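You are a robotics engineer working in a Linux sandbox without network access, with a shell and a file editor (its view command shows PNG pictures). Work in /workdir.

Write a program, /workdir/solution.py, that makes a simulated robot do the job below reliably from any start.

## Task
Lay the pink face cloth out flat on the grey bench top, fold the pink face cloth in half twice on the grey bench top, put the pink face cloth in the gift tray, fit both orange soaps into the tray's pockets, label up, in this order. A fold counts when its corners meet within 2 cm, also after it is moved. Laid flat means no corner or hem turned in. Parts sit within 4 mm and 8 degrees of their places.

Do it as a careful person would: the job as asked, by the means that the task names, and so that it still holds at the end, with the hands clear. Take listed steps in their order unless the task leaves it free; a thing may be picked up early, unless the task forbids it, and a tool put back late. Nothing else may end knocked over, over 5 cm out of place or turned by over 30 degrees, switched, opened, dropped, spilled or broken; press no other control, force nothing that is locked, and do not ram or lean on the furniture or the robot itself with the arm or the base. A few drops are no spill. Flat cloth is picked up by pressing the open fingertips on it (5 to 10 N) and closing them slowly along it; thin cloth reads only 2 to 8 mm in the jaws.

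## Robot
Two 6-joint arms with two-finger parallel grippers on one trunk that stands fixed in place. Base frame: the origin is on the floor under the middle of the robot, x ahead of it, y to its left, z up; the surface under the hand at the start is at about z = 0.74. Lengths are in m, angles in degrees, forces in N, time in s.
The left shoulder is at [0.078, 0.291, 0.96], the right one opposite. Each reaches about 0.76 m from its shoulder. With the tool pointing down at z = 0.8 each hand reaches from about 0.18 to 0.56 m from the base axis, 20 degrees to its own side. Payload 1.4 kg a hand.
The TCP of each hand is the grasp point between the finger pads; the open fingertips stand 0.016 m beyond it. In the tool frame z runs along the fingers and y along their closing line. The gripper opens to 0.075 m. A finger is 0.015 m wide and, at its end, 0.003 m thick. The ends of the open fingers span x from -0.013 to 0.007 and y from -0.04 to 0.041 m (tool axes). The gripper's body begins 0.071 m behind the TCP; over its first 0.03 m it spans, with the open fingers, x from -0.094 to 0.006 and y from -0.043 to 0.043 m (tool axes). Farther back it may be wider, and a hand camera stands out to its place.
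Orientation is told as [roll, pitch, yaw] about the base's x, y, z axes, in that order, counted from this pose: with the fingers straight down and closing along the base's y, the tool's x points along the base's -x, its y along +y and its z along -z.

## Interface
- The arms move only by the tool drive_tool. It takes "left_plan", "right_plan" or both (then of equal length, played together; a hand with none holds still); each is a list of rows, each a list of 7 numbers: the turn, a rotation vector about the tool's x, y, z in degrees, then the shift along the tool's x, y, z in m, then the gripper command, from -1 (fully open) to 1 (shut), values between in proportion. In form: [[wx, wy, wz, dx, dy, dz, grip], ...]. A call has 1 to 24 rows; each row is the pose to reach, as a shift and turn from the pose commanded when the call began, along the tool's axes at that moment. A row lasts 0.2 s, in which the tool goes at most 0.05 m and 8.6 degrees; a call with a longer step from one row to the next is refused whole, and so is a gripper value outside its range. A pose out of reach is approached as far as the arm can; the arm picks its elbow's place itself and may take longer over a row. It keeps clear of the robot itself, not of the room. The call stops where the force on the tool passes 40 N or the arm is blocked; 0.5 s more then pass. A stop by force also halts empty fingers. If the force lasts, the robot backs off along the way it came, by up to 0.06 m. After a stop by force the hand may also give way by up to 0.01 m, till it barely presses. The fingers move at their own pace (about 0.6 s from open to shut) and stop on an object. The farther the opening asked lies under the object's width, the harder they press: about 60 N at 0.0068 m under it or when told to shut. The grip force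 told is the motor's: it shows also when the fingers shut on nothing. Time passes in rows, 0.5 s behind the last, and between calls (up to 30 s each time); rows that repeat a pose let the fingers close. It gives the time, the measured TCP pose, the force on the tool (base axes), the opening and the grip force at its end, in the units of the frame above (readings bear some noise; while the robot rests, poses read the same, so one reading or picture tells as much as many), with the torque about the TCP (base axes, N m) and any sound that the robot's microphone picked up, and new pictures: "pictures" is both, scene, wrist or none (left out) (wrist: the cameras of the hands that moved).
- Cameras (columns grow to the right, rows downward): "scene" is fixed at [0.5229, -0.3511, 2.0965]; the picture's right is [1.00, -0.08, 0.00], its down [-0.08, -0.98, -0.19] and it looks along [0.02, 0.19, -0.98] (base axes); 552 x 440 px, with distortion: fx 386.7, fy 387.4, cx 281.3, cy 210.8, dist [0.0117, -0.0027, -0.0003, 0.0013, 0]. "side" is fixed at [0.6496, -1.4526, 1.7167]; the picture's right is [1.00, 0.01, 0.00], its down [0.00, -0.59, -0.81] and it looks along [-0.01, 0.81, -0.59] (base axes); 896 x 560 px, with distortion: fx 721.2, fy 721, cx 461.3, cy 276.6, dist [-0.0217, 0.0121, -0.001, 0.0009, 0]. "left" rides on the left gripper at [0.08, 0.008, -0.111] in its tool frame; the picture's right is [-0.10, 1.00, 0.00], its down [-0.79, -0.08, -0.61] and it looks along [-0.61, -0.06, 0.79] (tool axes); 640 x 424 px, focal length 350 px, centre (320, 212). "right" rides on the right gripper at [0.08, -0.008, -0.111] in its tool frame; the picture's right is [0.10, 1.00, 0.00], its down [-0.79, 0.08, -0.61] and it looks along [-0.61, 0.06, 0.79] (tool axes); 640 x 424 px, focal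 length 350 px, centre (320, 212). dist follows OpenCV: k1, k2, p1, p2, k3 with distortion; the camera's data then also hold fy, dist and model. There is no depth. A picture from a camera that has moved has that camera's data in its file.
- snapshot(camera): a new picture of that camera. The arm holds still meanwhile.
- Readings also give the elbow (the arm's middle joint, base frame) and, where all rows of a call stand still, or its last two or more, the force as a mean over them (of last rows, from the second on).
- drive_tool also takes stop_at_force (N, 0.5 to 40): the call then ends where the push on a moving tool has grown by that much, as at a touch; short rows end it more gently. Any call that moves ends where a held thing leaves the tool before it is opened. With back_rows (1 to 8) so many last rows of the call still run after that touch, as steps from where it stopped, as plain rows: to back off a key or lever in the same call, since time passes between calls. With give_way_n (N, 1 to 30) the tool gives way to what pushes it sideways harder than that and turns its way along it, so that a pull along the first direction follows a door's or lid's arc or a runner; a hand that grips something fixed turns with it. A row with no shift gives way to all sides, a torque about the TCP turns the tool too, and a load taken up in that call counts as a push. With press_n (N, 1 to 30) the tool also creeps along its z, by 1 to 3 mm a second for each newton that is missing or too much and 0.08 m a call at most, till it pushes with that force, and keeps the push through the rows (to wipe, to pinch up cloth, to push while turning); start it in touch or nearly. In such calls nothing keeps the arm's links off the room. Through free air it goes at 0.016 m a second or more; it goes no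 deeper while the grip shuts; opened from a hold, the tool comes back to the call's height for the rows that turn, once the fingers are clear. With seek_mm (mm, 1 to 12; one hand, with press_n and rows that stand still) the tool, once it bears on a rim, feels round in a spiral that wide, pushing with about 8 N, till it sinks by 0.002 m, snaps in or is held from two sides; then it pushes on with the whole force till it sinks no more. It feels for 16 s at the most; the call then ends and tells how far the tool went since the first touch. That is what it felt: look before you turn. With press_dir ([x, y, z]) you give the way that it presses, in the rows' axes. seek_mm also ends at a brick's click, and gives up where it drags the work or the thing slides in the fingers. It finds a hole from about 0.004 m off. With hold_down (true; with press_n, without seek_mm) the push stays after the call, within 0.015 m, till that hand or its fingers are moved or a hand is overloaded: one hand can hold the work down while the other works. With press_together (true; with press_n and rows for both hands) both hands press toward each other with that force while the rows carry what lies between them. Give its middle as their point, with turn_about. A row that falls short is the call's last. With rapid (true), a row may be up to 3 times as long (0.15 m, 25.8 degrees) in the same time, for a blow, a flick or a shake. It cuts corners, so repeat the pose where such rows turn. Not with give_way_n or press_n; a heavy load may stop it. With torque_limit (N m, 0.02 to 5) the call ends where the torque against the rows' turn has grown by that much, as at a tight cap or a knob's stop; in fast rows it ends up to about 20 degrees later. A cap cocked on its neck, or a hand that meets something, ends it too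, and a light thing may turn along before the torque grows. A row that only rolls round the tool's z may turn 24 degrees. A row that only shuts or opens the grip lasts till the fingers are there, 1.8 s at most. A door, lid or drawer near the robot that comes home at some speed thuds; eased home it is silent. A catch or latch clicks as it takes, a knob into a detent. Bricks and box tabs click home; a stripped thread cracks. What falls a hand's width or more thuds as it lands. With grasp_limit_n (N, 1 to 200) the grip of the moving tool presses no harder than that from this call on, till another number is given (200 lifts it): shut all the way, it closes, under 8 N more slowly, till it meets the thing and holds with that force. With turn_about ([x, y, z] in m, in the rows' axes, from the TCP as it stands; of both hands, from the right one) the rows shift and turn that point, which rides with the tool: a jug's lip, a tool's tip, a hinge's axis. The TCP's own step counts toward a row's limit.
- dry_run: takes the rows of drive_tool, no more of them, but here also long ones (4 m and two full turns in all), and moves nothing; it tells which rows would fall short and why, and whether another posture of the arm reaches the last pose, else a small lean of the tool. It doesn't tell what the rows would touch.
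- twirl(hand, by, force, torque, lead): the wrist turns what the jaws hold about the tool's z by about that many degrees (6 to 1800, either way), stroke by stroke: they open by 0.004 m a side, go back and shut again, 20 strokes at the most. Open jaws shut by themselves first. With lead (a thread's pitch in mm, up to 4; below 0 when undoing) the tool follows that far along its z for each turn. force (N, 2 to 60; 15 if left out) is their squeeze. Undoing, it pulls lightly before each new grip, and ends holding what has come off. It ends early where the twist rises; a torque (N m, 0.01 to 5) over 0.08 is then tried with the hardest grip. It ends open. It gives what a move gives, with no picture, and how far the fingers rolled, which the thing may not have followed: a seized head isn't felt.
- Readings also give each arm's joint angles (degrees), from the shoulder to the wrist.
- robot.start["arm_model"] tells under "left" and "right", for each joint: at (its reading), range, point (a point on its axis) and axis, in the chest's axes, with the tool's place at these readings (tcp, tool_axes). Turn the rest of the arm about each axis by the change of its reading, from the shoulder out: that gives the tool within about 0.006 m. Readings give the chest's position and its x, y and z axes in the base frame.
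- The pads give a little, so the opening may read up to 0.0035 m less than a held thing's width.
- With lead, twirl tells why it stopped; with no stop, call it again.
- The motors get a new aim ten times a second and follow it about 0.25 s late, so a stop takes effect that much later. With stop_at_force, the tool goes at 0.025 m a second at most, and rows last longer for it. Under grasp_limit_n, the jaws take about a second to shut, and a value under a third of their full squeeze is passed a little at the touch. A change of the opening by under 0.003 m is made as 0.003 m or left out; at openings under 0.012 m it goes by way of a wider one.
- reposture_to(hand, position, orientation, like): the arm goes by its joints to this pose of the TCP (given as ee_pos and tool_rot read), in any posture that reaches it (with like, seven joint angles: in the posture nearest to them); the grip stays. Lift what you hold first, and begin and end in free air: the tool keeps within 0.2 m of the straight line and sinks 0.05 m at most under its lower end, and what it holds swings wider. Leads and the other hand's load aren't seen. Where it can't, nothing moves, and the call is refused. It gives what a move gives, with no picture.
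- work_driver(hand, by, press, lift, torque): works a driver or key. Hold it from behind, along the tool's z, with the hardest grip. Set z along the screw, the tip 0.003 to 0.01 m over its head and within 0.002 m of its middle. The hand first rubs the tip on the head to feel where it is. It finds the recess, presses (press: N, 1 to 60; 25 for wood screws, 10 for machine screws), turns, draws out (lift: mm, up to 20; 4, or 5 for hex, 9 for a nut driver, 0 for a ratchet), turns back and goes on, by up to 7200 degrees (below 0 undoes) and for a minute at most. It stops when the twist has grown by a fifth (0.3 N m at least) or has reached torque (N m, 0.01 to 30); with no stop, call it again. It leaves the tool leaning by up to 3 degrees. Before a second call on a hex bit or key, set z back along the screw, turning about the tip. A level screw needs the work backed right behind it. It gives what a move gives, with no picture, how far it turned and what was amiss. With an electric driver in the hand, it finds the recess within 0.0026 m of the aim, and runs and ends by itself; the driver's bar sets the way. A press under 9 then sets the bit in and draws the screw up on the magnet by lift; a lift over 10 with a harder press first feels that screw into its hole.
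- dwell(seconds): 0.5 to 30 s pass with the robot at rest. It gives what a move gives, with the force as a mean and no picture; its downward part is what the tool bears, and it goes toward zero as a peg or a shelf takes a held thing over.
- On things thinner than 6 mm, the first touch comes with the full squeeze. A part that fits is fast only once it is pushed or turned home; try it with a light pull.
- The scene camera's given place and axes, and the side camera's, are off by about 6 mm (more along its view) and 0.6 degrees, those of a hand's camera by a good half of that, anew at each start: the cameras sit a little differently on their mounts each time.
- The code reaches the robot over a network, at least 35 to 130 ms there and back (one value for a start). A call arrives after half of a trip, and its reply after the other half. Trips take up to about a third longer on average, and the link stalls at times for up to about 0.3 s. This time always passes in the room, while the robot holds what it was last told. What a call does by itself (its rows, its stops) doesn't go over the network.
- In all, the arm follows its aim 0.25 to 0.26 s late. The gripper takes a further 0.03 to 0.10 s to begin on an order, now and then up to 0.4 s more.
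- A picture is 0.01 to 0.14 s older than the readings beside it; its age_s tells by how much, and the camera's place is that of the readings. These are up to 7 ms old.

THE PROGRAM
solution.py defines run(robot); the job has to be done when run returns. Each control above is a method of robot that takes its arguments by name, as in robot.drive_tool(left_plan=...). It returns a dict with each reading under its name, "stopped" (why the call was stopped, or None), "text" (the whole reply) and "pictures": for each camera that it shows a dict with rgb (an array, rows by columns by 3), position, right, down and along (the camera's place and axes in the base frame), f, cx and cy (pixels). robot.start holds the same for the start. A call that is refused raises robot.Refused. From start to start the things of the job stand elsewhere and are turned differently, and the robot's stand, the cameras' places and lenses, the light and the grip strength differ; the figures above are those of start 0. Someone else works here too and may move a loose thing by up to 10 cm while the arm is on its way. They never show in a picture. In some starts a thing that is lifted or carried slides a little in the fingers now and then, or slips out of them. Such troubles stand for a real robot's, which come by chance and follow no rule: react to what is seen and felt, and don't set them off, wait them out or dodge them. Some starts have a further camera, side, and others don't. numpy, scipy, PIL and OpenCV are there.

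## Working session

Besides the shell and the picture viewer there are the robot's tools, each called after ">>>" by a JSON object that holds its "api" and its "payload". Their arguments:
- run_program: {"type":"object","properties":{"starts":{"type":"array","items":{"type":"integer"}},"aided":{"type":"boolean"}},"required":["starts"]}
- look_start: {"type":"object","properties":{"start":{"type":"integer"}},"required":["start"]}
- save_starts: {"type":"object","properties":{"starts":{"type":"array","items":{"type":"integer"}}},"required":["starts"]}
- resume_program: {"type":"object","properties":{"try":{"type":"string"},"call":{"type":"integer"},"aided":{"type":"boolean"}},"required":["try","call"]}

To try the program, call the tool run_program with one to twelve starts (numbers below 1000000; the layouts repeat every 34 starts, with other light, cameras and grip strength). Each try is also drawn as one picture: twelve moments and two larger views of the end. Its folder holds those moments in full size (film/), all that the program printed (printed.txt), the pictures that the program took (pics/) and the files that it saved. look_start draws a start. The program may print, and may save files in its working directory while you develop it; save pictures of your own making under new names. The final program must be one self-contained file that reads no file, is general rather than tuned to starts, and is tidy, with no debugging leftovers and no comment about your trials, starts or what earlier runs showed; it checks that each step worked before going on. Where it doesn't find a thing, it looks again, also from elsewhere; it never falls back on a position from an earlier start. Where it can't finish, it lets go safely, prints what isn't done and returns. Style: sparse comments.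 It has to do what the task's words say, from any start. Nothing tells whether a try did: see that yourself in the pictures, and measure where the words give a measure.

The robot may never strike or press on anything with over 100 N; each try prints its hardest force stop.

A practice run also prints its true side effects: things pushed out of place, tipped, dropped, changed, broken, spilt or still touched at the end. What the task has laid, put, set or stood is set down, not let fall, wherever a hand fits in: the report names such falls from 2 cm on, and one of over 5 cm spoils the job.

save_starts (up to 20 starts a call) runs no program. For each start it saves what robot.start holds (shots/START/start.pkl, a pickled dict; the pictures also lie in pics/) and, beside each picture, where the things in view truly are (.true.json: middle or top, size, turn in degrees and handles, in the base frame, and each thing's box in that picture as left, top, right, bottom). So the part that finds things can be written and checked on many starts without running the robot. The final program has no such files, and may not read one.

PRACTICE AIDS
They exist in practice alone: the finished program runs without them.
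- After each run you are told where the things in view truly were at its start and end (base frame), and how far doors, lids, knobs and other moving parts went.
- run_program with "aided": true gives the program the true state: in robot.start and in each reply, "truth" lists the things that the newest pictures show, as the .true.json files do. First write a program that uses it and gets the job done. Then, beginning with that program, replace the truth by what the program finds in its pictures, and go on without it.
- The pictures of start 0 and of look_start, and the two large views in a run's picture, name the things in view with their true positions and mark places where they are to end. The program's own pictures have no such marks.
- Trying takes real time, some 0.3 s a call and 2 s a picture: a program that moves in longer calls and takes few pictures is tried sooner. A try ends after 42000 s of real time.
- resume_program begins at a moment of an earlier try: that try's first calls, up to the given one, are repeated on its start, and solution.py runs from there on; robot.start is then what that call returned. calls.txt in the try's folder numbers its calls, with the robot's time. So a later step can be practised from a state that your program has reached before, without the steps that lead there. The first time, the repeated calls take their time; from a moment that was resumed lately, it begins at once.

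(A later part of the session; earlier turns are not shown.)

```bash
cd /workdir; ls; ls src; wc -l src/*.py; cat mk.sh
```

```text
__pycache__
al.py
an.py
an2.py
an3.py
an4.py
an5.py
an6.py
an7.py
an8.py
bt.py
cd.py
cr.py
cs.py
e1.py
e2.py
e3.py
e4.py
e5.py
e6.py
ex.py
f1.py
f1v.py
f2.py
f3.py
fake.py
fm.py
geo.py
h2.py
jv.py
keys.py
kin.py
lib0.py
lib1.py
log.txt
mk.sh
mm.py
mont.py
ov.py
pics
pk.py
pv.py
runs
seg.sh
shots
shots.json
sm.sh
solution.py
src
start0
sv.py
t1.py
t10.py
t11.py
t12.py
t2.py
t3.py
t4.py
t5.py
t6.py
t7.py
t8.py
t9.py
t_scene.py
t_tips.py
tl.py
tr.sh
v
vv.py
vw.py
vw2.py
wv.py
a_base.py
b_vision.py
c_rig.py
d_things.py
e_cloth.py
f_soap.py
x10.py
x11.py
x12.py
x13.py
x14.py
x15.py
x16.py
x17.py
x18.py
x19.py
x20.py
x21.py
x22.py
x23.py
x24.py
x25.py
x26.py
x27.py
x9.py
z_dev.py
   204 src/a_base.py
   242 src/b_vision.py
   256 src/c_rig.py
   197 src/d_things.py
   652 src/e_cloth.py
   200 src/f_soap.py
    21 src/x10.py
     6 src/x11.py
    38 src/x12.py
    30 src/x13.py
    16 src/x14.py
    34 src/x15.py
    30 src/x16.py
     7 src/x17.py
    14 src/x18.py
    35 src/x19.py
    50 src/x20.py
    33 src/x21.py
    39 src/x22.py
    55 src/x23.py
    22 src/x24.py
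    54 src/x25.py
    67 src/x26.py
    56 src/x27.py
    21 src/x9.py
    84 src/z_dev.py
  2463 total
#!/bin/sh
cd /workdir; cat src/a_base.py src/b_vision.py src/c_rig.py $(ls src/d_*.py 2>/dev/null) src/e_cloth.py $(ls src/f_*.py 2>/dev/null) src/z_dev.py keys.py "$@" > solution.py
```

```bash
cd /workdir; cat src/e_cloth.py
```

```text
# ---------------------------------------------------------------- the cloth

EDGE = {1: 0.003, 2: 0.013, 3: 0.009, 4: 0.02}


class Spot:
    """A pinch at `at`, steered by the outline's point `mark`.

    At an edge, one finger pins the cloth there while the other sweeps the edge `inward` against it;
    the hand leans as it closes, so that the sweeping finger stays `step` below the pinning one.
    """

    def __init__(self, at, mark, R, inward=None, step=0.0, radius=0.035):
        self.at, self.mark, self.R, self.inward, self.step, self.radius = at, mark, R, inward, step, radius
        self.trim = 0.0

    def pads(self, pose, width):
        """The ends of the pinning and of the sweeping finger."""
        p, R = pose
        half = width / 2 * R[:, 1] * np.sign(R[:2, 1] @ self.inward)
        return tips(p, R) + half, tips(p, R) - half

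    def stop(self, width, height, rock=0.0):
        """The fingertips' middle at an opening, with the lower one at a height, and the orientation."""
        if self.inward is None:
            return self.at, height, width, self.R
        lean = self.trim + math.asin(min((self.step + rock) / max(width, 0.016), 0.64))
        R = turn_of(-lean * np.r_[left_of(self.inward), 0]) @ self.R
        back = width / 2 * R[:2, 1] * np.sign(R[:2, 1] @ self.inward)
        return self.at - back, height + width / 2 * abs(R[2, 1]), width, R


def pair_of_grasps(places, options, room):
    """The cheapest orientations for both hands that keep them apart: (cost, orientations), or None."""
    left, right = (options[h][:50] for h in HANDS)
    for cost, *turns in sorted(((a[0] + b[0], a[1], b[1]) for a in left for b in right), key=lambda p: p[0]):
        if gap_between(*[(over(places[h], 0, R), R) for h, R in zip(HANDS, turns)]) > room:
            return cost, dict(zip(HANDS, turns))
    return None


def swing_of(point, centre, to):
    """How far the cloth turns, like a trailer, when it is dragged by a point, and how much it may buckle."""
    angle = wrap(bearing(centre - point) - bearing(point - to))
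    left = math.atan(math.tan(math.radians(angle / 2)) * math.exp(-norm(to - point) / 0.25))
    return 2 * math.degrees(left) - angle, max(abs(angle) - 65, 0)


class Cloth:
    def __init__(self, rig):
        self.rig = rig
        self.shift = {h: np.zeros(2) for h in HANDS}
        self.floor = dict.fromkeys(HANDS, 0.0)
        self.sighted = set()
        self.tried, self.doubled = [], []
        self.tray = None
        self.near = np.array([0.31, 0.15])
        self.ahead = np.array([1.0, 0.0])

    def place(self, x, y):
        """A point of the work area, counted from the middle of its near side."""
        return self.near + x * self.ahead + y * left_of(self.ahead)

    def look(self):
        """The cloth's outline, with the hands out of the way; also keeps the work area clear of the tray."""
        self.tray = self.rig.search(find_tray, 'the tray')
        outline = self.rig.search(find_cloth, 'the cloth')
        self.near[1] = np.clip(points_of(self.tray, CUBE * TRAY)[:, 1].max() + 0.2, 0.15, 0.26)
        dev_outline(outline)  #DEV
        return outline

    def sight(self, hand, points, mark, radius=0.035, search=0.04, z=0.003):
        """Update where this hand finds what an outline shows; returns the change, or None."""
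        change = match_outline(self.rig.hand_view(hand), points + self.shift[hand], mark + self.shift[hand],
                               radius, search if hand in self.sighted else 0.06, z)
        log('  sight', hand, None if change is None else (change * 1000).round(), (self.shift[hand] * 1000).round(), DBG.pop('match', ''))  #DEV
        if change is not None:
            self.shift[hand] = self.shift[hand] + change
            self.sighted.add(hand)
            for other in set(HANDS) - self.sighted:
                self.shift[other] = 0.7 * self.shift[hand]
        return change

    def paths(self, ways, turns=None):
        """Poses that take the fingertips through stops (xy, height, opening, orientation), the wrists leaning apart."""
        paths = {h: [] for h in ways}
        for stops in zip(*ways.values()):
            axis = np.r_[left_of(unit(stops[0][0] - stops[-1][0])), 0]
            for tilt in np.radians(np.arange(0, 25, 2)):
                poses = [leaning(h, stop[0] + self.shift[h], stop[1],
                                 turn_of(SIGN[h] * tilt * axis) @ (stop[3] if len(stop) > 3 else turns[h]))
                         for h, stop in zip(ways, stops)]
                if len(poses) < 2 or gap_between(*poses) > 0.028:
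                    break
            for hand, pose, stop in zip(ways, poses, stops):
                paths[hand].append((*pose, stop[2] if len(stop) > 2 else None))
        return paths

    def hover(self, shape, spots, width, layers):
        """Bring the open fingers over the spots as the hands' own cameras see them."""
        rig, height = self.rig, 0.014 + 0.005 * layers

        def above(z):
            return self.paths({h: [s.stop(width, z)] for h, s in spots.items()})

        high = {h: path[0][:2] for h, path in above(height + 0.055).items()}
        if not rig.travel(high, width, then=above(height + 0.022), hold=1, pictures='wrist'):
            return False
        for look in range(3):
            changes = [self.sight(h, shape, s.mark, s.radius, z=EDGE[layers]) for h, s in spots.items()]
            if any(c is None for c in changes):
                return False
            if look and max(map(norm, changes)) < 0.008:
                break
            if not rig.move(above(height), step=0.012, hold=1, check=True):
                return False
            rig.settle(list(spots), 0.003, 2)
            rig.stay(list(spots), pictures='wrist')
        return True

    def gauge(self, hand, shape, spot, layers):
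        """Note the point of the cloth on which the inner finger has come down; returns how far it is off."""
        p, R = self.rig.pose(hand)
        pad = spot.pads((p, R), self.rig.width(hand))[0]
        level = pad[2] + min(0.007 * R[2, 0], -0.013 * R[2, 0]) - BENCH
        self.floor[hand] = level - 0.0015 * layers
        self.sight(hand, shape, spot.mark, 0.63 * spot.radius, 0.02, level + EDGE[layers] - EDGE[1])
        off, spot.at = pad[:2] - self.shift[hand] - spot.at, pad[:2] - self.shift[hand]
        log(f'  gauge {hand[0]} in={off @ spot.inward * 1000:.1f} side={off @ left_of(spot.inward) * 1000:.1f} level={level * 1000:.1f}')  #DEV
        return off

    def pinch(self, shape, spots, width, layers=1, exact=False, push=6.0, level=0.0):
        """Pinch the cloth at the spots; False if it is not there or not caught."""
        rig = self.rig
        if not self.hover(shape, spots, width, layers):
            return False

        def close(hands, widths, lift=0.0, rock=0.0, **options):
            paths = self.paths({h: [s.stop(w, level + lift + 0.001, rock) for w in widths] for h, s in spots.items()})
            return rig.move({h: paths[h] for h in hands}, **options)

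        def touch(rock, finger, **options):
            """Bear down on one finger alone; returns the heights at which it is read."""
            close(spots, [width], 0.003 if finger else 0.003 * layers, rock, step=0.008)
            close(spots, [width], 0.0, rock, push=VAR['feel'], hold=2, **options)
            dev_show(rig, list(spots), 'touch')  #DEV
            return {h: s.pads(rig.pose(h), width)[finger][2] for h, s in spots.items()}

        if exact:
            bench, clear = touch(0.007, 1), 0.004 + 0.005 * layers
            for tries in range(3):
                shifts, wanted = dict(self.shift), {h: s.at for h, s in spots.items()}
                close(spots, [width], clear, -0.005, step=0.012)
                cloth = touch(-0.005, 0, pictures='wrist')
                offs = {h: self.gauge(h, shape, s, layers) for h, s in spots.items()}
                if tries == 2 or all(abs(offs[h] @ s.inward) < 0.006 and norm(offs[h]) < 0.29 * s.radius for h, s in spots.items()):
                    break
                log('NOTE again')  #DEV
                close(spots, [width], clear, -0.005, step=0.012)
                for hand, spot in spots.items():
                    spot.at, self.shift[hand] = wanted[hand], shifts[hand] - 0.8 * offs[hand]
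            for hand, spot in spots.items():
                spot.trim = np.clip(cloth[hand] - bench[hand] - spot.step - VAR['bias'][layers], -0.005, 0.005) / width
                log(f'  LEVEL {hand[0]} layers={layers} bench={(bench[hand] - BENCH) * 1000:.1f} step={(cloth[hand] - bench[hand]) * 1000:.1f} trim={math.degrees(spot.trim):.1f}')  #DEV
        elif not close(spots, [width], step=0.008):
            return False
        # Small changes of the opening get lost, so the last one is large.
        widths = [*np.linspace(width, 0.013, math.ceil((width - 0.013) / 0.0045) + 1), VAR['shut'] * exact]
        while VAR.get('chunks') and len(widths) > 3: close(spots, widths[:3], push=push, pictures='wrist'); widths = widths[3:]  #DEV
        if not close(spots, widths, push=push, hold=3):
            close(spots, [0], push=push, hold=2)
        dev_show(rig, list(spots), 'pinch')  #DEV
        slack = [h for h in spots if rig.squeeze(h) < 5]
        if slack:
            close(slack, [0.008, 0], push=push, hold=3)
            dev_show(rig, slack, 'regrip')  #DEV
        return all(rig.width(h) > 0.001 for h in spots)

    def carry(self, ways, turns=None, step=0.02, **options):
        """Take the fingertips through their stops; False if the cloth is lost on the way."""
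        done = self.rig.move(self.paths(ways, turns), step=step, check=True, **options)
        dev_show(self.rig, list(ways), 'carry')  #DEV
        return done and all(self.rig.width(h) > 0.0008 for h in ways)

    def let_go(self, hands, width=0.045):
        """Bring whatever is held down to the bench, open and lift off."""
        rig = self.rig
        paths = {}
        for hand in hands:
            p, R = rig.arms[hand].goal
            if tips(p, R)[2] > BENCH + 0.045 and 0.0008 < rig.width(hand) < 0.025:
                paths[hand] = [(*leaning(hand, tips(p, R)[:2], 0.04, R), None)]
        if paths:
            rig.move(paths)
        poses = {h: rig.arms[h].goal for h in hands if rig.arms[h].width < 0.025}
        if poses:
            rig.move({h: [(p + f * width / 2 * abs(R[2, 1]) * UP, R, f * width) for f in (0.3, 0.65, 1)]
                      for h, (p, R) in poses.items()}, hold=1)
        rig.rise(hands, 0.1)

    # Spreading

    def staleness(self, xy):
        return sum(norm(xy - old) < 0.03 for old in self.tried[-10:] + 4 * self.doubled)

    def hems(self, outline):
        """Pairs of corners that may be the ends of one hem: (doubt, corner, next corner), the likeliest first."""
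        corners, found = outline.corners, []
        for i, a in enumerate(corners):
            for b in (corners[(i + k) % len(corners)] for k in (1, 2, 3)[:len(corners) - 1]):
                length = norm(b.xy - a.xy)
                doubt = (abs(length - CLOTH) + outline.bulge(a, b)
                         + 0.002 * (max(a.angle - 100, 0) + max(b.angle - 100, 0)))
                if doubt < 0.065 and length < CLOTH + 0.02:
                    found.append((1000 * doubt + 5 * (self.staleness(a.xy) + self.staleness(b.xy)), a, b))
        return sorted(found, key=lambda f: f[0])

    def lay_stop(self, hand, x, z):
        return self.place(0.025 + x, SIGN[hand] * (CLOTH / 2 - 0.018)), z

    def hem_holds(self, a, b):
        """Ways for both hands to take a hem by its ends: (cost, spots, orientations at the end)."""
        inward = left_of(unit(b.xy - a.xy))
        for pair, by_edge in itertools.product(((a, b), (b, a)), (True, False)):
            ends, side = dict(zip(HANDS, pair)), unit(pair[0].xy - pair[1].xy)
            square = wrap(bearing(left_of(self.ahead)) - bearing(side))
            if abs(square) > 68:
                continue
            if by_edge:
                places = {h: c.xy - SIGN[h] * 0.018 * side + 0.012 * inward for h, c in ends.items()}
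                options = {h: grasps(h, places[h] + self.shift[h], along(inward, 7), 20) for h in HANDS}
            else:
                places = {h: c.xy + 0.02 * c.inward for h, c in ends.items()}
                options = {h: grasps(h, places[h] + self.shift[h], across(c.inward), 40) for h, c in ends.items()}
            for hand in HANDS:
                xy, z = self.lay_stop(hand, 0, 0)
                finals = [tool(yaw_of(R) + square, 12) for _, R in options[hand]]
                options[hand] = [o for o, R in zip(options[hand], finals)
                                 if abs(wrap(yaw_of(R) - bearing(xy - base_of(hand)[:2]))) < 106]
            found = pair_of_grasps(places, options, 0.025)
            if found:
                cost, turns = found
                spots = {h: Spot(places[h] + 0.016 * inward, c.xy, turns[h], inward) if by_edge
                         else Spot(places[h], c.xy, turns[h]) for h, c in ends.items()}
                cost = 0.2 * cost + 0.1 * abs(square) + (0 if by_edge else VAR['corner'] + 20 * (pair[0] is b))
                yield cost, spots, {h: tool(yaw_of(turns[h]) + square, 12) for h in HANDS}

    def hang_and_lay(self, outline, spots, turns):
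        """Lift a hem till the cloth hangs free, then draw it down flat toward the robot."""
        log('LAY', 'corner' if spots['left'].inward is None else 'edge', 'rapid' * (VAR['k'] % 2), *[s.mark.round(2) for s in spots.values()])  #DEV

        def ways(stops):
            return {h: [self.lay_stop(h, x, z) for x, z in stops] for h in HANDS}

        marks = [s.mark for s in spots.values()]
        self.tried += marks
        if self.pinch(outline.points, spots, 0.044):
            doubled = [s.mark for h, s in spots.items() if self.rig.width(h) > 0.0051]
            if doubled and len(self.doubled) < 3:
                log('NOTE doubled')  #DEV
                self.doubled += doubled
                return self.let_go(HANDS)
            self.doubled = []
            up = ways([(0.15, 0.2), (0.26, 0.31), (0.34, 0.295)])
            if (self.carry({h: [(s.at, 0.05)] for h, s in spots.items()}, {h: s.R for h, s in spots.items()})
                    and self.carry(up, turns, 0.03, hold=3)):
                dev_side(self.rig)  #DEV
                if VAR['k'] % 2:
                    self.carry(ways([(0.34, 0.275), (0.34, 0.275), (0.25, 0.24), (0.16, 0.165), (0.095, 0.09), (0.06, 0.055),
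                                     (0.035, 0.032), (0.015, 0.017), (0, 0.008)]), turns, 0.12, rapid=True)
                else:
                    self.carry(ways([(0.34, 0.26), (0.22, 0.21), (0.13, 0.11), (0.045, 0.035), (0, 0.008)]), turns, 0.03)
        self.let_go(HANDS)

    def drags_to_bring(self, outline, a, b):
        """Drags by either end of a hem, costed by how well it then lies for both hands."""
        drags = []
        for corner, other, sign in ((a, b, 1), (b, a, -1)):
< truncated lines 280-404 >
        rig, extra = self.rig, 0.008 * (layers - 1)

        def approach(*stops, **options):
            return self.carry({h: [(xy - x * way, self.floor[h] + extra + z) for x, z in stops] for h, xy in ends.items()},
                              turns, 0.015, hold=1, **options)

        def correct(search):
            for hand in ends:
                change = self.sight(hand, shape, marks[hand], 0.022, search, self.floor[hand] + EDGE[layers] + 0.001)
                if len(ends) == 1 and change is not None and abs(change @ left_of(way)) < 0.028:
                    # The camera looks along the hem and judges that distance less well than the arm keeps it.
                    self.shift[hand] = self.shift[hand] - (change @ left_of(way)) * left_of(way)
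            dev_track('lay', self, *VAR['uv'])  #DEV

        for search, *stops in VAR['lay'][layers]:
            if not approach(*stops):
                return
            if search < 0.03:
                rig.settle(list(ends), 0.002, 2)
            rig.stay(list(ends), pictures='wrist')
            correct(search)
        level = 0.003 + 0.005 * layers
        pins = {h: Spot(xy - 0.003 * way, None, tool(yaw_of(turns[h]), pitch_of(turns[h])), -way) for h, xy in ends.items()}
        if approach((0.005, 0.026), (0, 0.012), pictures='wrist'):
            dev_track('placed', self, *VAR['uv'])  #DEV
            self.carry({h: [(*s.stop(0.006, self.floor[h] + level)[:2], None, s.R)] for h, s in pins.items()}, None, 0.008, hold=1, pictures='wrist')
            dev_track('low', self, *VAR['uv'])  #DEV
            self.unroll(pins, level, 0.04 + 0.006 * layers, -0.3)

    def outlook(self, hand, xy, way, slope, distance, other=None):
        """A pose from which a hand's camera looks along `way`, down by `slope`, at a point of the cloth."""
        target = np.r_[xy + self.shift[hand], BENCH + 0.012]
        ray = np.r_[way * math.cos(math.radians(slope)), -math.sin(math.radians(slope))]
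        for back, aside, above in itertools.product(np.arange(0, 0.15, 0.02), (0, -12, 12, -24, 24), (20, 26, 14, 32)):
            R = tool(bearing(way) + aside, 90 - slope - above)
            p = target - (distance + back) * ray - R @ [0.08, 0.008 * SIGN[hand], -0.111]
            if (tips(p, R)[2] > BENCH + 0.05 and reaches(hand, p, R)
                    and (other is None or gap_between((p, R), other) > 0.03)):
                return p, R
        return None

    def first_fold(self, outline):
        """Lift the near hem till the rest has slid closer, then lay it on the far hem."""
        log('FOLD1')  #DEV
        quad, u, v = self.frame_of(outline)
        dev_order(quad); VAR['uv'] = u, v  #DEV
        spots, shifts = self.near_corners(outline), self.shift
        if self.pinch(quad, spots, VAR['d1'] + 0.012, exact=True, push=VAR['push1']):
            dev_bite(self, spots, u, v)  #DEV
            slid, shifts, ends = quad - VAR['slide'] * u, dict(self.shift), {}
            marks, turns = dict(zip(HANDS, slid[:1:-1])), {h: s.R for h, s in spots.items()}
            for hand, spot in spots.items():
                # A hem that is not doubled over in the jaws gives less when it is let out.
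                grip, single = spot.at - spot.mark, self.rig.width(hand) < 0.004
                past = VAR['past'] + SIGN[hand] * VAR['skew'] + VAR['single'] * single
                ends[hand] = marks[hand] + grip + (past - 2 * grip @ u) * u + VAR['o'] * v
            if self.carry({h: [(s.at + 0.003 * u, 0.03), (s.at + VAR['topx'] * u, VAR['top'])]
                           for h, s in spots.items()}, turns):
                self.lay_on(slid, marks, ends, turns, u, 1)
        self.let_go(HANDS)
        self.shift = shifts

    def second_fold(self, outline, least=0.0058):
        """Lay the strip's left end on its right one."""
        log('FOLD2')  #DEV
        rig, hand = self.rig, 'left'
        quad, u, v = self.frame_of(outline)
        VAR['uv'] = u, v  #DEV
        bite, inset = VAR['d2'], VAR['s2']
        left, right = unit(quad[0] - quad[3]), unit(quad[1] - quad[2])
        edge, end = quad[3] + inset * left, quad[2] + inset * right
        turns = self.steady(hand, (edge, bearing(u), 0), (end + bite * v, bearing(u), VAR['out2']), least=0)
        if not turns:
            raise Failed('the folded cloth is out of reach')
        spot, shifts = Spot(edge - bite * v, quad[3] + 0.5 * inset * left, turns[0], -v, VAR['step2']), self.shift
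        if self.pinch(quad, {hand: spot}, bite + 0.014, 2, True, push=VAR['push2']):
            rig.stay([hand], pictures='wrist'); dev_track('pinch', self, u, v)  #DEV
            grip, shifts = spot.at - edge, dict(self.shift)
            end = end + grip - (VAR['past2'] + 2 * grip @ v) * v + VAR['u2'] * u

            def way(*stops):
                return {hand: [(spot.at + f * (end - spot.at), z) for f, z in stops]}

            first = {hand: [(spot.at - 0.004 * v, 0.025, None, spot.stop(0, 0)[3])]}
            if (self.carry(first) and rig.width(hand) > least
                    and self.carry(way((0.3, 0.085), (0.45, 0.095)), {hand: turns[0]}) and rig.width(hand) > least):
                self.lay_on(quad, {hand: quad[2]}, {hand: end}, {hand: turns[1]}, -v, 2)
            else:
                log('NOTE thin', rig.width(hand))  #DEV
                # The lower layer is slipping out: draw the end back taut and let it settle.
                self.carry({hand: [(spot.at + 0.008 * v, 0.04, None, turns[0])]})
                self.carry({hand: [(spot.at + 0.02 * v, 0.04, 0.04), (spot.at + 0.035 * v, 0.05, 0.06)]}, {hand: turns[0]}, 0.008)
        self.let_go([hand])
        self.shift = shifts

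    # Stowing

    def slide(self, hand, shape, centre, side, to, spin, level=0.0):
        """Press the open fingers on the folded cloth, and shift and turn it as a whole."""
        at, to = centre + VAR['off'] * heading(bearing(side) - 45), to + VAR['off'] * heading(bearing(side) - 45 + spin)
        for yaw in bearing(side) + np.array([-125, 55, -105, -65, -35, 145]):
            turns = self.steady(hand, (at, yaw, 0), (to, yaw + spin, 0))
            if turns:
                break
        else:
            raise Failed('the folded cloth is out of reach')
        start, end = ({hand: R} for R in turns)
        done = (self.hover(shape, {hand: Spot(at, centre, turns[0], radius=0.06)}, 0.066, 4)
                and self.carry({hand: [(at, level + 0.012)]}, start, 0.01)
                and self.carry({hand: [(at, level + 0.009)]}, start, push=5.0, hold=1))
        if done:
            self.carry({hand: [(to, level + 0.009)]}, end, 0.01, push=5.0, hold=1)
            self.carry({hand: [(to, level + 0.009), (to, level + 0.04)]}, end, 0.015)
        self.let_go([hand])
        return done

    def landing(self, tray, turn, rest, gap=0.03):
        """Where a pinch ends that has the packet's far side `rest` ahead and its middle to the left; and its way."""
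        trail = heading(bearing(tray[1][:, 0]) + turn)
        return points_of(tray, BED)[:2] + (HALF_BED - gap - rest[0]) * trail - rest[1] * left_of(trail), trail

    def stow_plan(self, at, inward):
        """The best way to pinch a spine at a place and land it in the tray: (cost, orientation, turn), or None."""
        hand, plans = 'right', []
        for side, turn in itertools.product((90, -90), (0, 90, 180, 270)):
            end, trail = self.landing(self.tray, turn, (0.1, -0.012))
            azimuth = bearing(end - base_of(hand)[:2])
            yaw, final, lean = bearing(inward) + side, bearing(trail) + side, -math.copysign(40, side)
            if abs(wrap(final - azimuth)) > 115 or abs(wrap(bearing(trail) - azimuth)) > 125:
                continue
            poses = (at, yaw, lean), (at, yaw, 0), (at - 0.03 * inward, yaw, 0.2 * lean)
            both = self.steady(hand, *poses, (end, final, lean), (end + 0.06 * trail, final, lean),
                               (end - 0.025 * trail, final, 0.35 * lean), least=-14)
            turns = both or self.steady(hand, *poses, least=-14)
            if turns:
                far = norm(end + 0.11 * trail - base_of(hand)[:2])
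                plans.append((abs(pitch_of(turns[1])) + 50 * (not both) + 300 * max(far - 0.58, 0)
                              + 0.2 * max(abs(wrap(final - azimuth)) - 80, 0), turns[1], turn))
        return min(plans, key=lambda p: p[0], default=None)

    def berth(self):
        """Where, and which way round, the packet is best taken up: (centre, the way from its spine)."""
        rim = points_of(self.tray, TRAY * [[1, 1, 0], [-1, 1, 0], [-1, -1, 0], [1, -1, 0]])[:, :2].astype(np.float32)
        options = []
        for x, turn in itertools.product((0.08, 0.1, 0.12), (15, 32)):
            inward = heading(bearing(self.ahead) + turn)
            ring = [a * inward + b * left_of(inward) for a in (-0.1, -0.07, 0, 0.07) for b in (-0.07, 0, 0.07)]
            for y in np.arange(-0.22, 0.05, 0.01):
                centre = self.place(x, y)
                if centre[1] > 0.04 and all(cv2.pointPolygonTest(rim, tuple(centre + d), True) < -0.03 for d in ring):
                    plans = [self.stow_plan(centre + d * self.ahead - 0.028 * inward + 0.012 * left_of(inward), inward)
                             for d in (-0.015, 0.015)]
                    options.append((sum(p[0] if p else 150 for p in plans), centre, inward))
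                    break
        if not options:
            raise Failed('there is no room beside the tray')
        log('  berths', [(round(o[0]), o[1].round(2).tolist(), round(bearing(o[2]))) for o in options])  #DEV
        return min(options, key=lambda o: o[0])[1:]

    def present(self, outline, inward):
        """Turn the packet's spine, from which `inward` points, toward the right hand."""
        to, way = self.berth()
        for _ in range(3):
            quad, inward, side = self.frame_of(outline, inward)
            spin = wrap(bearing(way) - bearing(inward))
            log('PRESENT', quad.mean(0), to, round(spin)); dev_state('present', inward, side)  #DEV
            if (abs(spin) < 20 and norm(to - quad.mean(0)) < 0.04
                    and self.stow_plan(quad[0] + VAR['d3'] * inward - VAR['s3'] * side, inward)):
                break
            if self.slide('left', quad, quad.mean(0), side, to, spin):
                inward = heading(bearing(inward) + spin)
            outline = self.look()
        return outline, inward

    def stow(self, outline, inward, stay=False):
        """Lift the packet by its spine till the layers hang free, and lay it down again; returns its new way."""
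        log('STOW', 'bench' * stay)  #DEV
        rig, hand, bite = self.rig, 'right', VAR['d3']
        quad, u, v = self.frame_of(outline, inward)
        edge = quad[0] - VAR['s3'] * v
        plan = self.stow_plan(edge + bite * u, u)
        if not plan:
            raise Failed('the folded cloth is out of reach')
        _, R, turn = plan
        log('  plan', round(plan[0]), turn, round(wrap(yaw_of(R) - bearing(u))), round(pitch_of(R)))  #DEV
        spot, tray = Spot(edge + bite * u, edge, R, u, VAR['step3'], 0.065), self.tray

        def pin(tray):
            rest = (quad[2:].mean(0) - spot.at) @ u, (quad.mean(0) - spot.at) @ v
            end, trail = (spot.at, u) if stay else self.landing(tray, turn, rest, VAR['gap'])
            found = Spot(end, None, rz(math.radians(bearing(trail) - bearing(u))) @ R, trail, spot.step)
            found.trim = spot.trim
            return found

        def down(end, *stops):
            level = self.floor[hand] + 0.005 * (not stay)
            return {hand: [(end.at + x * end.inward, level + z, None, end.stop(0, 0)[3]) for x, z in stops]}

        seen = None
        if not stay:
            end = pin(tray)
            rig.travel({hand: self.paths({hand: [(end.at + 0.02 * end.inward, 0.1, None, end.R)]})[hand][0][:2]},
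                       0.06, hold=1, pictures='wrist')
            shift = np.r_[self.shift[hand], 0]
            seen = sight_tray(rig.hand_view(hand), (tray[0] + shift, tray[1]))
            log('  tray', None if seen is None else (seen[0] - tray[0] - shift) * 1000); DBG.clear()  #DEV
        trail = u
        if self.pinch(quad, {hand: spot}, bite + 0.026, 4, True, push=VAR['push3']) and rig.width(hand) > 0.0072:
            end, far = pin(tray if seen is None else (seen[0] - np.r_[self.shift[hand], 0], seen[1])), VAR['travel']
            rig.stay([hand], pictures='wrist'); dev_state('held', u, v); VAR['uv'] = end.inward, left_of(end.inward)  #DEV
            if (self.carry({hand: [(spot.at + x * u, z) for x, z in ((0.005, 0.05), (0.03, 0.11), (0.05, 0.18))]},
                           {hand: spot.stop(0, 0)[3]})
                    and self.carry(down(end, (far, 0.175)), None, 0.025, hold=2, pictures='wrist')
                    and not dev_state('over', *VAR['uv'])  #DEV
                    and self.carry(down(end, (far, 0.13), (far - 0.022, 0.108), (0.5 * far, 0.075), (0.22 * far, 0.045),
                                        (0.005, 0.022), (0, VAR['end3'])), None, 0.012, hold=1, pictures='wrist')):
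                dev_state('down', *VAR['uv'])  #DEV
                trail = end.inward
                if VAR['butt'] and not stay:
                    end.at = end.at + VAR['butt'] * trail
                    self.carry(down(end, (0, VAR['end3'])), None, 0.008, hold=1, pictures='wrist')
                    dev_state('down', *VAR['uv'])  #DEV
                self.unroll({hand: end}, VAR['low3'] + 0.005 * (not stay), bite + 0.01, push=1.5)
        self.let_go([hand], 0.05)
        return trail

    def shake_out(self, outline, hand, corner, inward, level, push):
        """Pinch the top layer of the folded cloth near its open corner, and lift it till the rest falls open."""
        log('SHAKE', hand, level, push)  #DEV
        at = corner + 0.04 * inward
        options = grasps(hand, at + self.shift[hand], across(inward), 60)
        if options:
            spot = Spot(at, corner, options[0][1])
            if self.pinch(outline.points, {hand: spot}, 0.04, 4, push=push, level=level):
                def stop(x, y, z):
                    xy = self.place(x, y)
                    return xy, z, None, tool(bearing(xy - base_of(hand)[:2]))

                if self.carry({hand: [(at, 0.06), (at + 0.06 * inward, 0.2), (at + 0.06 * inward, 0.3)]}, {hand: spot.R}, 0.03):
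                    self.carry({hand: [stop(0.2, -0.03, 0.34)]}, None, 0.04, hold=2)
                    dev_side(self.rig)  #DEV
                    self.carry({hand: [stop(0.22, -0.02, 0.27), stop(0.1, -0.07, 0.14), stop(0.01, -0.11, 0.03), stop(0, -0.12, 0.01)]}, None, 0.04)
        self.let_go([hand])

    def overhang(self, outline):
        """How far the cloth reaches beyond the tray's bed."""
        local = (outline.points - points_of(self.tray, BED)[:2]) @ self.tray[1][:2, :2]
        return abs(local).max() - HALF_BED
```

```bash
cd /workdir; sed -n 275,410p src/e_cloth.py
```

```text
    def drags_to_bring(self, outline, a, b):
        """Drags by either end of a hem, costed by how well it then lies for both hands."""
        drags = []
        for corner, other, sign in ((a, b, 1), (b, a, -1)):
            for x in np.arange(0.0, 0.26, 0.03):
                for y in np.arange(-0.13, 0.2, 0.03):
                    to = self.place(x, y)
                    swing, buckle = swing_of(corner.xy, outline.centre, to)
                    if buckle < 20 and norm(to - corner.xy) > 0.05:
                        end = to + rz(math.radians(swing))[:2, :2] @ (other.xy - corner.xy)
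                        cost = (norm(to - self.place(0.04, 0.13 * sign)) ** 2
                                + norm(end - self.place(0.04, -0.13 * sign)) ** 2
                                + 20 * min((end - self.near) @ self.ahead + 0.03, 0) ** 2)
                        drags.append((cost + 0.01 * self.staleness(corner.xy) + 0.001 * buckle, corner, to))
        return drags

    def drags_to_open(self, outline):
        """Long outward drags, by the corners that look most like the cloth's own."""
        drags = []
        for corner in outline.corners:
            for x, y, cost in ((-0.03, 0.12, 0), (-0.03, 0.04, 3), (0, -0.12, 15), (0.24, 0.17, 45), (0.2, -0.1, 55)):
                to = self.place(x, y)
                way = to - corner.xy
                if norm(way) > 0.08:
                    cost += (2 * max(corner.angle - 100, 0) + 15 * self.staleness(corner.xy)
                             + 20 * unit(way) @ corner.inward + 250 * (corner.xy - outline.centre) @ self.ahead
                             + 200 * max(0.23 - norm(way), 0) + 1.5 * swing_of(corner.xy, outline.centre, to)[1])
                    drags.append((cost, corner, to))
        return drags

    def within_reach(self, drags):
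        """For each corner its cheapest drag that a hand can make: (hand, spot, where to)."""
        options, done = {}, set()
        for _, corner, to in sorted(drags, key=lambda d: d[0]):
            at = corner.xy + 0.02 * corner.inward
            if corner not in options:
                options[corner] = [(*o, h) for h in HANDS
                                   for o in grasps(h, at + self.shift[h], across(corner.inward), 60)[:1]]
            usable = [o for o in options[corner] if norm(to - base_of(o[2])[:2]) < 0.62]
            if usable and corner not in done:
                done.add(corner)
                _, R, hand = min(usable, key=lambda o: o[0])
                yield hand, Spot(at, corner.xy, R), to

    def drag(self, outline, hand, spot, to):
        self.tried.append(spot.mark)
        self.doubled = []
        log('PULL', hand, spot.mark, to)  #DEV
        if self.pinch(outline.points, {hand: spot}, 0.044, 3):
            way, azimuth = to - spot.mark, bearing(to - base_of(hand)[:2])
            yaw = wrap(yaw_of(spot.R) - azimuth) + swing_of(spot.mark, outline.centre, to)[0]
            if self.carry({hand: [(spot.at + 0.15 * way, 0.04)]}, {hand: spot.R}, 0.03):
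                self.carry({hand: [(spot.at + 0.9 * way, 0.025), (spot.at + way, 0.007)]},
                           {hand: tool(azimuth + np.clip(yaw, -95, 95))}, 0.03)
        self.let_go([hand])

    def moves(self, outline):
        """The moves that may spread the cloth further, the best first."""
        hems = self.hems(outline) if outline.area > 0.56 * CLOTH ** 2 else []
        holds = [(doubt + cost, *hold) for doubt, *hem in hems[:4] for cost, *hold in self.hem_holds(*hem)]
        log('  holds', [round(h[0]) for h in holds], [round(h[0]) for h in hems])  #DEV
        for cost, *hold in sorted(holds, key=lambda h: h[0])[:3]:
            if cost < hems[0][0] + 55:
                yield self.hang_and_lay, *hold
        for drags in [self.drags_to_bring(outline, *hem[1:]) for hem in hems[:1]] + [self.drags_to_open(outline)]:
            for drag in self.within_reach(drags):
                yield self.drag, *drag

    def spread(self):
        """Work on the cloth till it lies flat where both hands can fold it."""
        before, stuck = None, 0
        for _ in range(VAR['attempts']):
            outline = self.look()
            if outline.is_flat() and self.near_corners(outline):
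                return outline
            stuck = stuck + 1 if before and outline.is_like(before) else 0
            before = outline
            moves = list(itertools.islice(self.moves(outline), stuck // 2 + 1))
            if not moves:
                raise Failed('no corner of the cloth is within reach')
            move, *details = moves[stuck // 2 % len(moves)]
            move(outline, *details)
        raise Failed('the cloth does not lie flat')

    # Folding

    def frame_of(self, outline, ahead=None):
        """The outline's corners, near left, near right, far right, far left, and its axes."""
        quad = outline.quad()
        quad = np.roll(quad, -int(np.argmin((quad + np.roll(quad, -1, 0)) @ (self.ahead if ahead is None else ahead))), 0)
        return quad, unit(quad[2] + quad[3] - quad[0] - quad[1]), unit(quad[0] + quad[3] - quad[1] - quad[2])

    def steady(self, hand, *poses, least=-12):
        """Orientations of one pitch for the fingertips at places (xy, yaw, roll), or None."""
        for pitch in sorted(range(least, 45, 2), key=abs):
            turns = [tool(yaw, pitch, roll) for _, yaw, roll in poses]
            places = [xy + self.shift[hand] for xy, *_ in poses]
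            if all(reaches(hand, over(xy + k * unit(xy - base_of(hand)[:2]), z, R), R)
                   for xy, R in zip(places, turns) for k, z in ((-0.006, -0.02), (0.012, 0), (0.012, 0.04))):
                return turns
        return None

    def near_corners(self, outline):
        """The pinches for the first fold, if the flat cloth lies well for it."""
        quad, u, v = self.frame_of(outline)
        if norm((quad[0] + quad[1]) / 2 - self.near) > 0.07 or u @ self.ahead < 0.95:
            return None
        spots = {}
        for hand, corner in zip(HANDS, quad):
            s = SIGN[hand]
            at, yaw = corner - s * VAR['s1'] * v + VAR['d1'] * u, bearing(-s * v)
            turns = self.steady(hand, (at - 0.01 * u, yaw, s * 5), (at + (0.23 - VAR['slide']) * u, yaw, 0), least=14)
            if not turns:
                return None
            spots[hand] = Spot(at, corner, turns[1], u, VAR['step1'])
        return spots

    def unroll(self, pins, level, width, rock=0.0, push=0.0):
        """Undo a pinch: one finger pins the layers down while the other lets their edge out."""
        def stops(*steps):
            return {h: [s.stop(w, self.floor[h] + level + z, rock * w) for w, z in steps] for h, s in pins.items()}

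        widths = np.linspace(0.014, width, math.ceil((width - 0.014) / 0.009) + 1)
        self.carry(stops(*[(w, 0) for w in widths]), hold=1, push=push, pictures='wrist')
        dev_track('pinned', self, *VAR['uv'])  #DEV
        self.carry(stops((width, 0.009), (width, 0.022), (width, 0.047)))

    def lay_on(self, shape, marks, ends, turns, way, layers):
        """Bring held edges down on `ends` by sight, steeply so that nothing slides, and let them unroll."""
        rig, extra = self.rig, 0.008 * (layers - 1)

        def approach(*stops, **options):
            return self.carry({h: [(xy - x * way, self.floor[h] + extra + z) for x, z in stops] for h, xy in ends.items()},
                              turns, 0.015, hold=1, **options)
```

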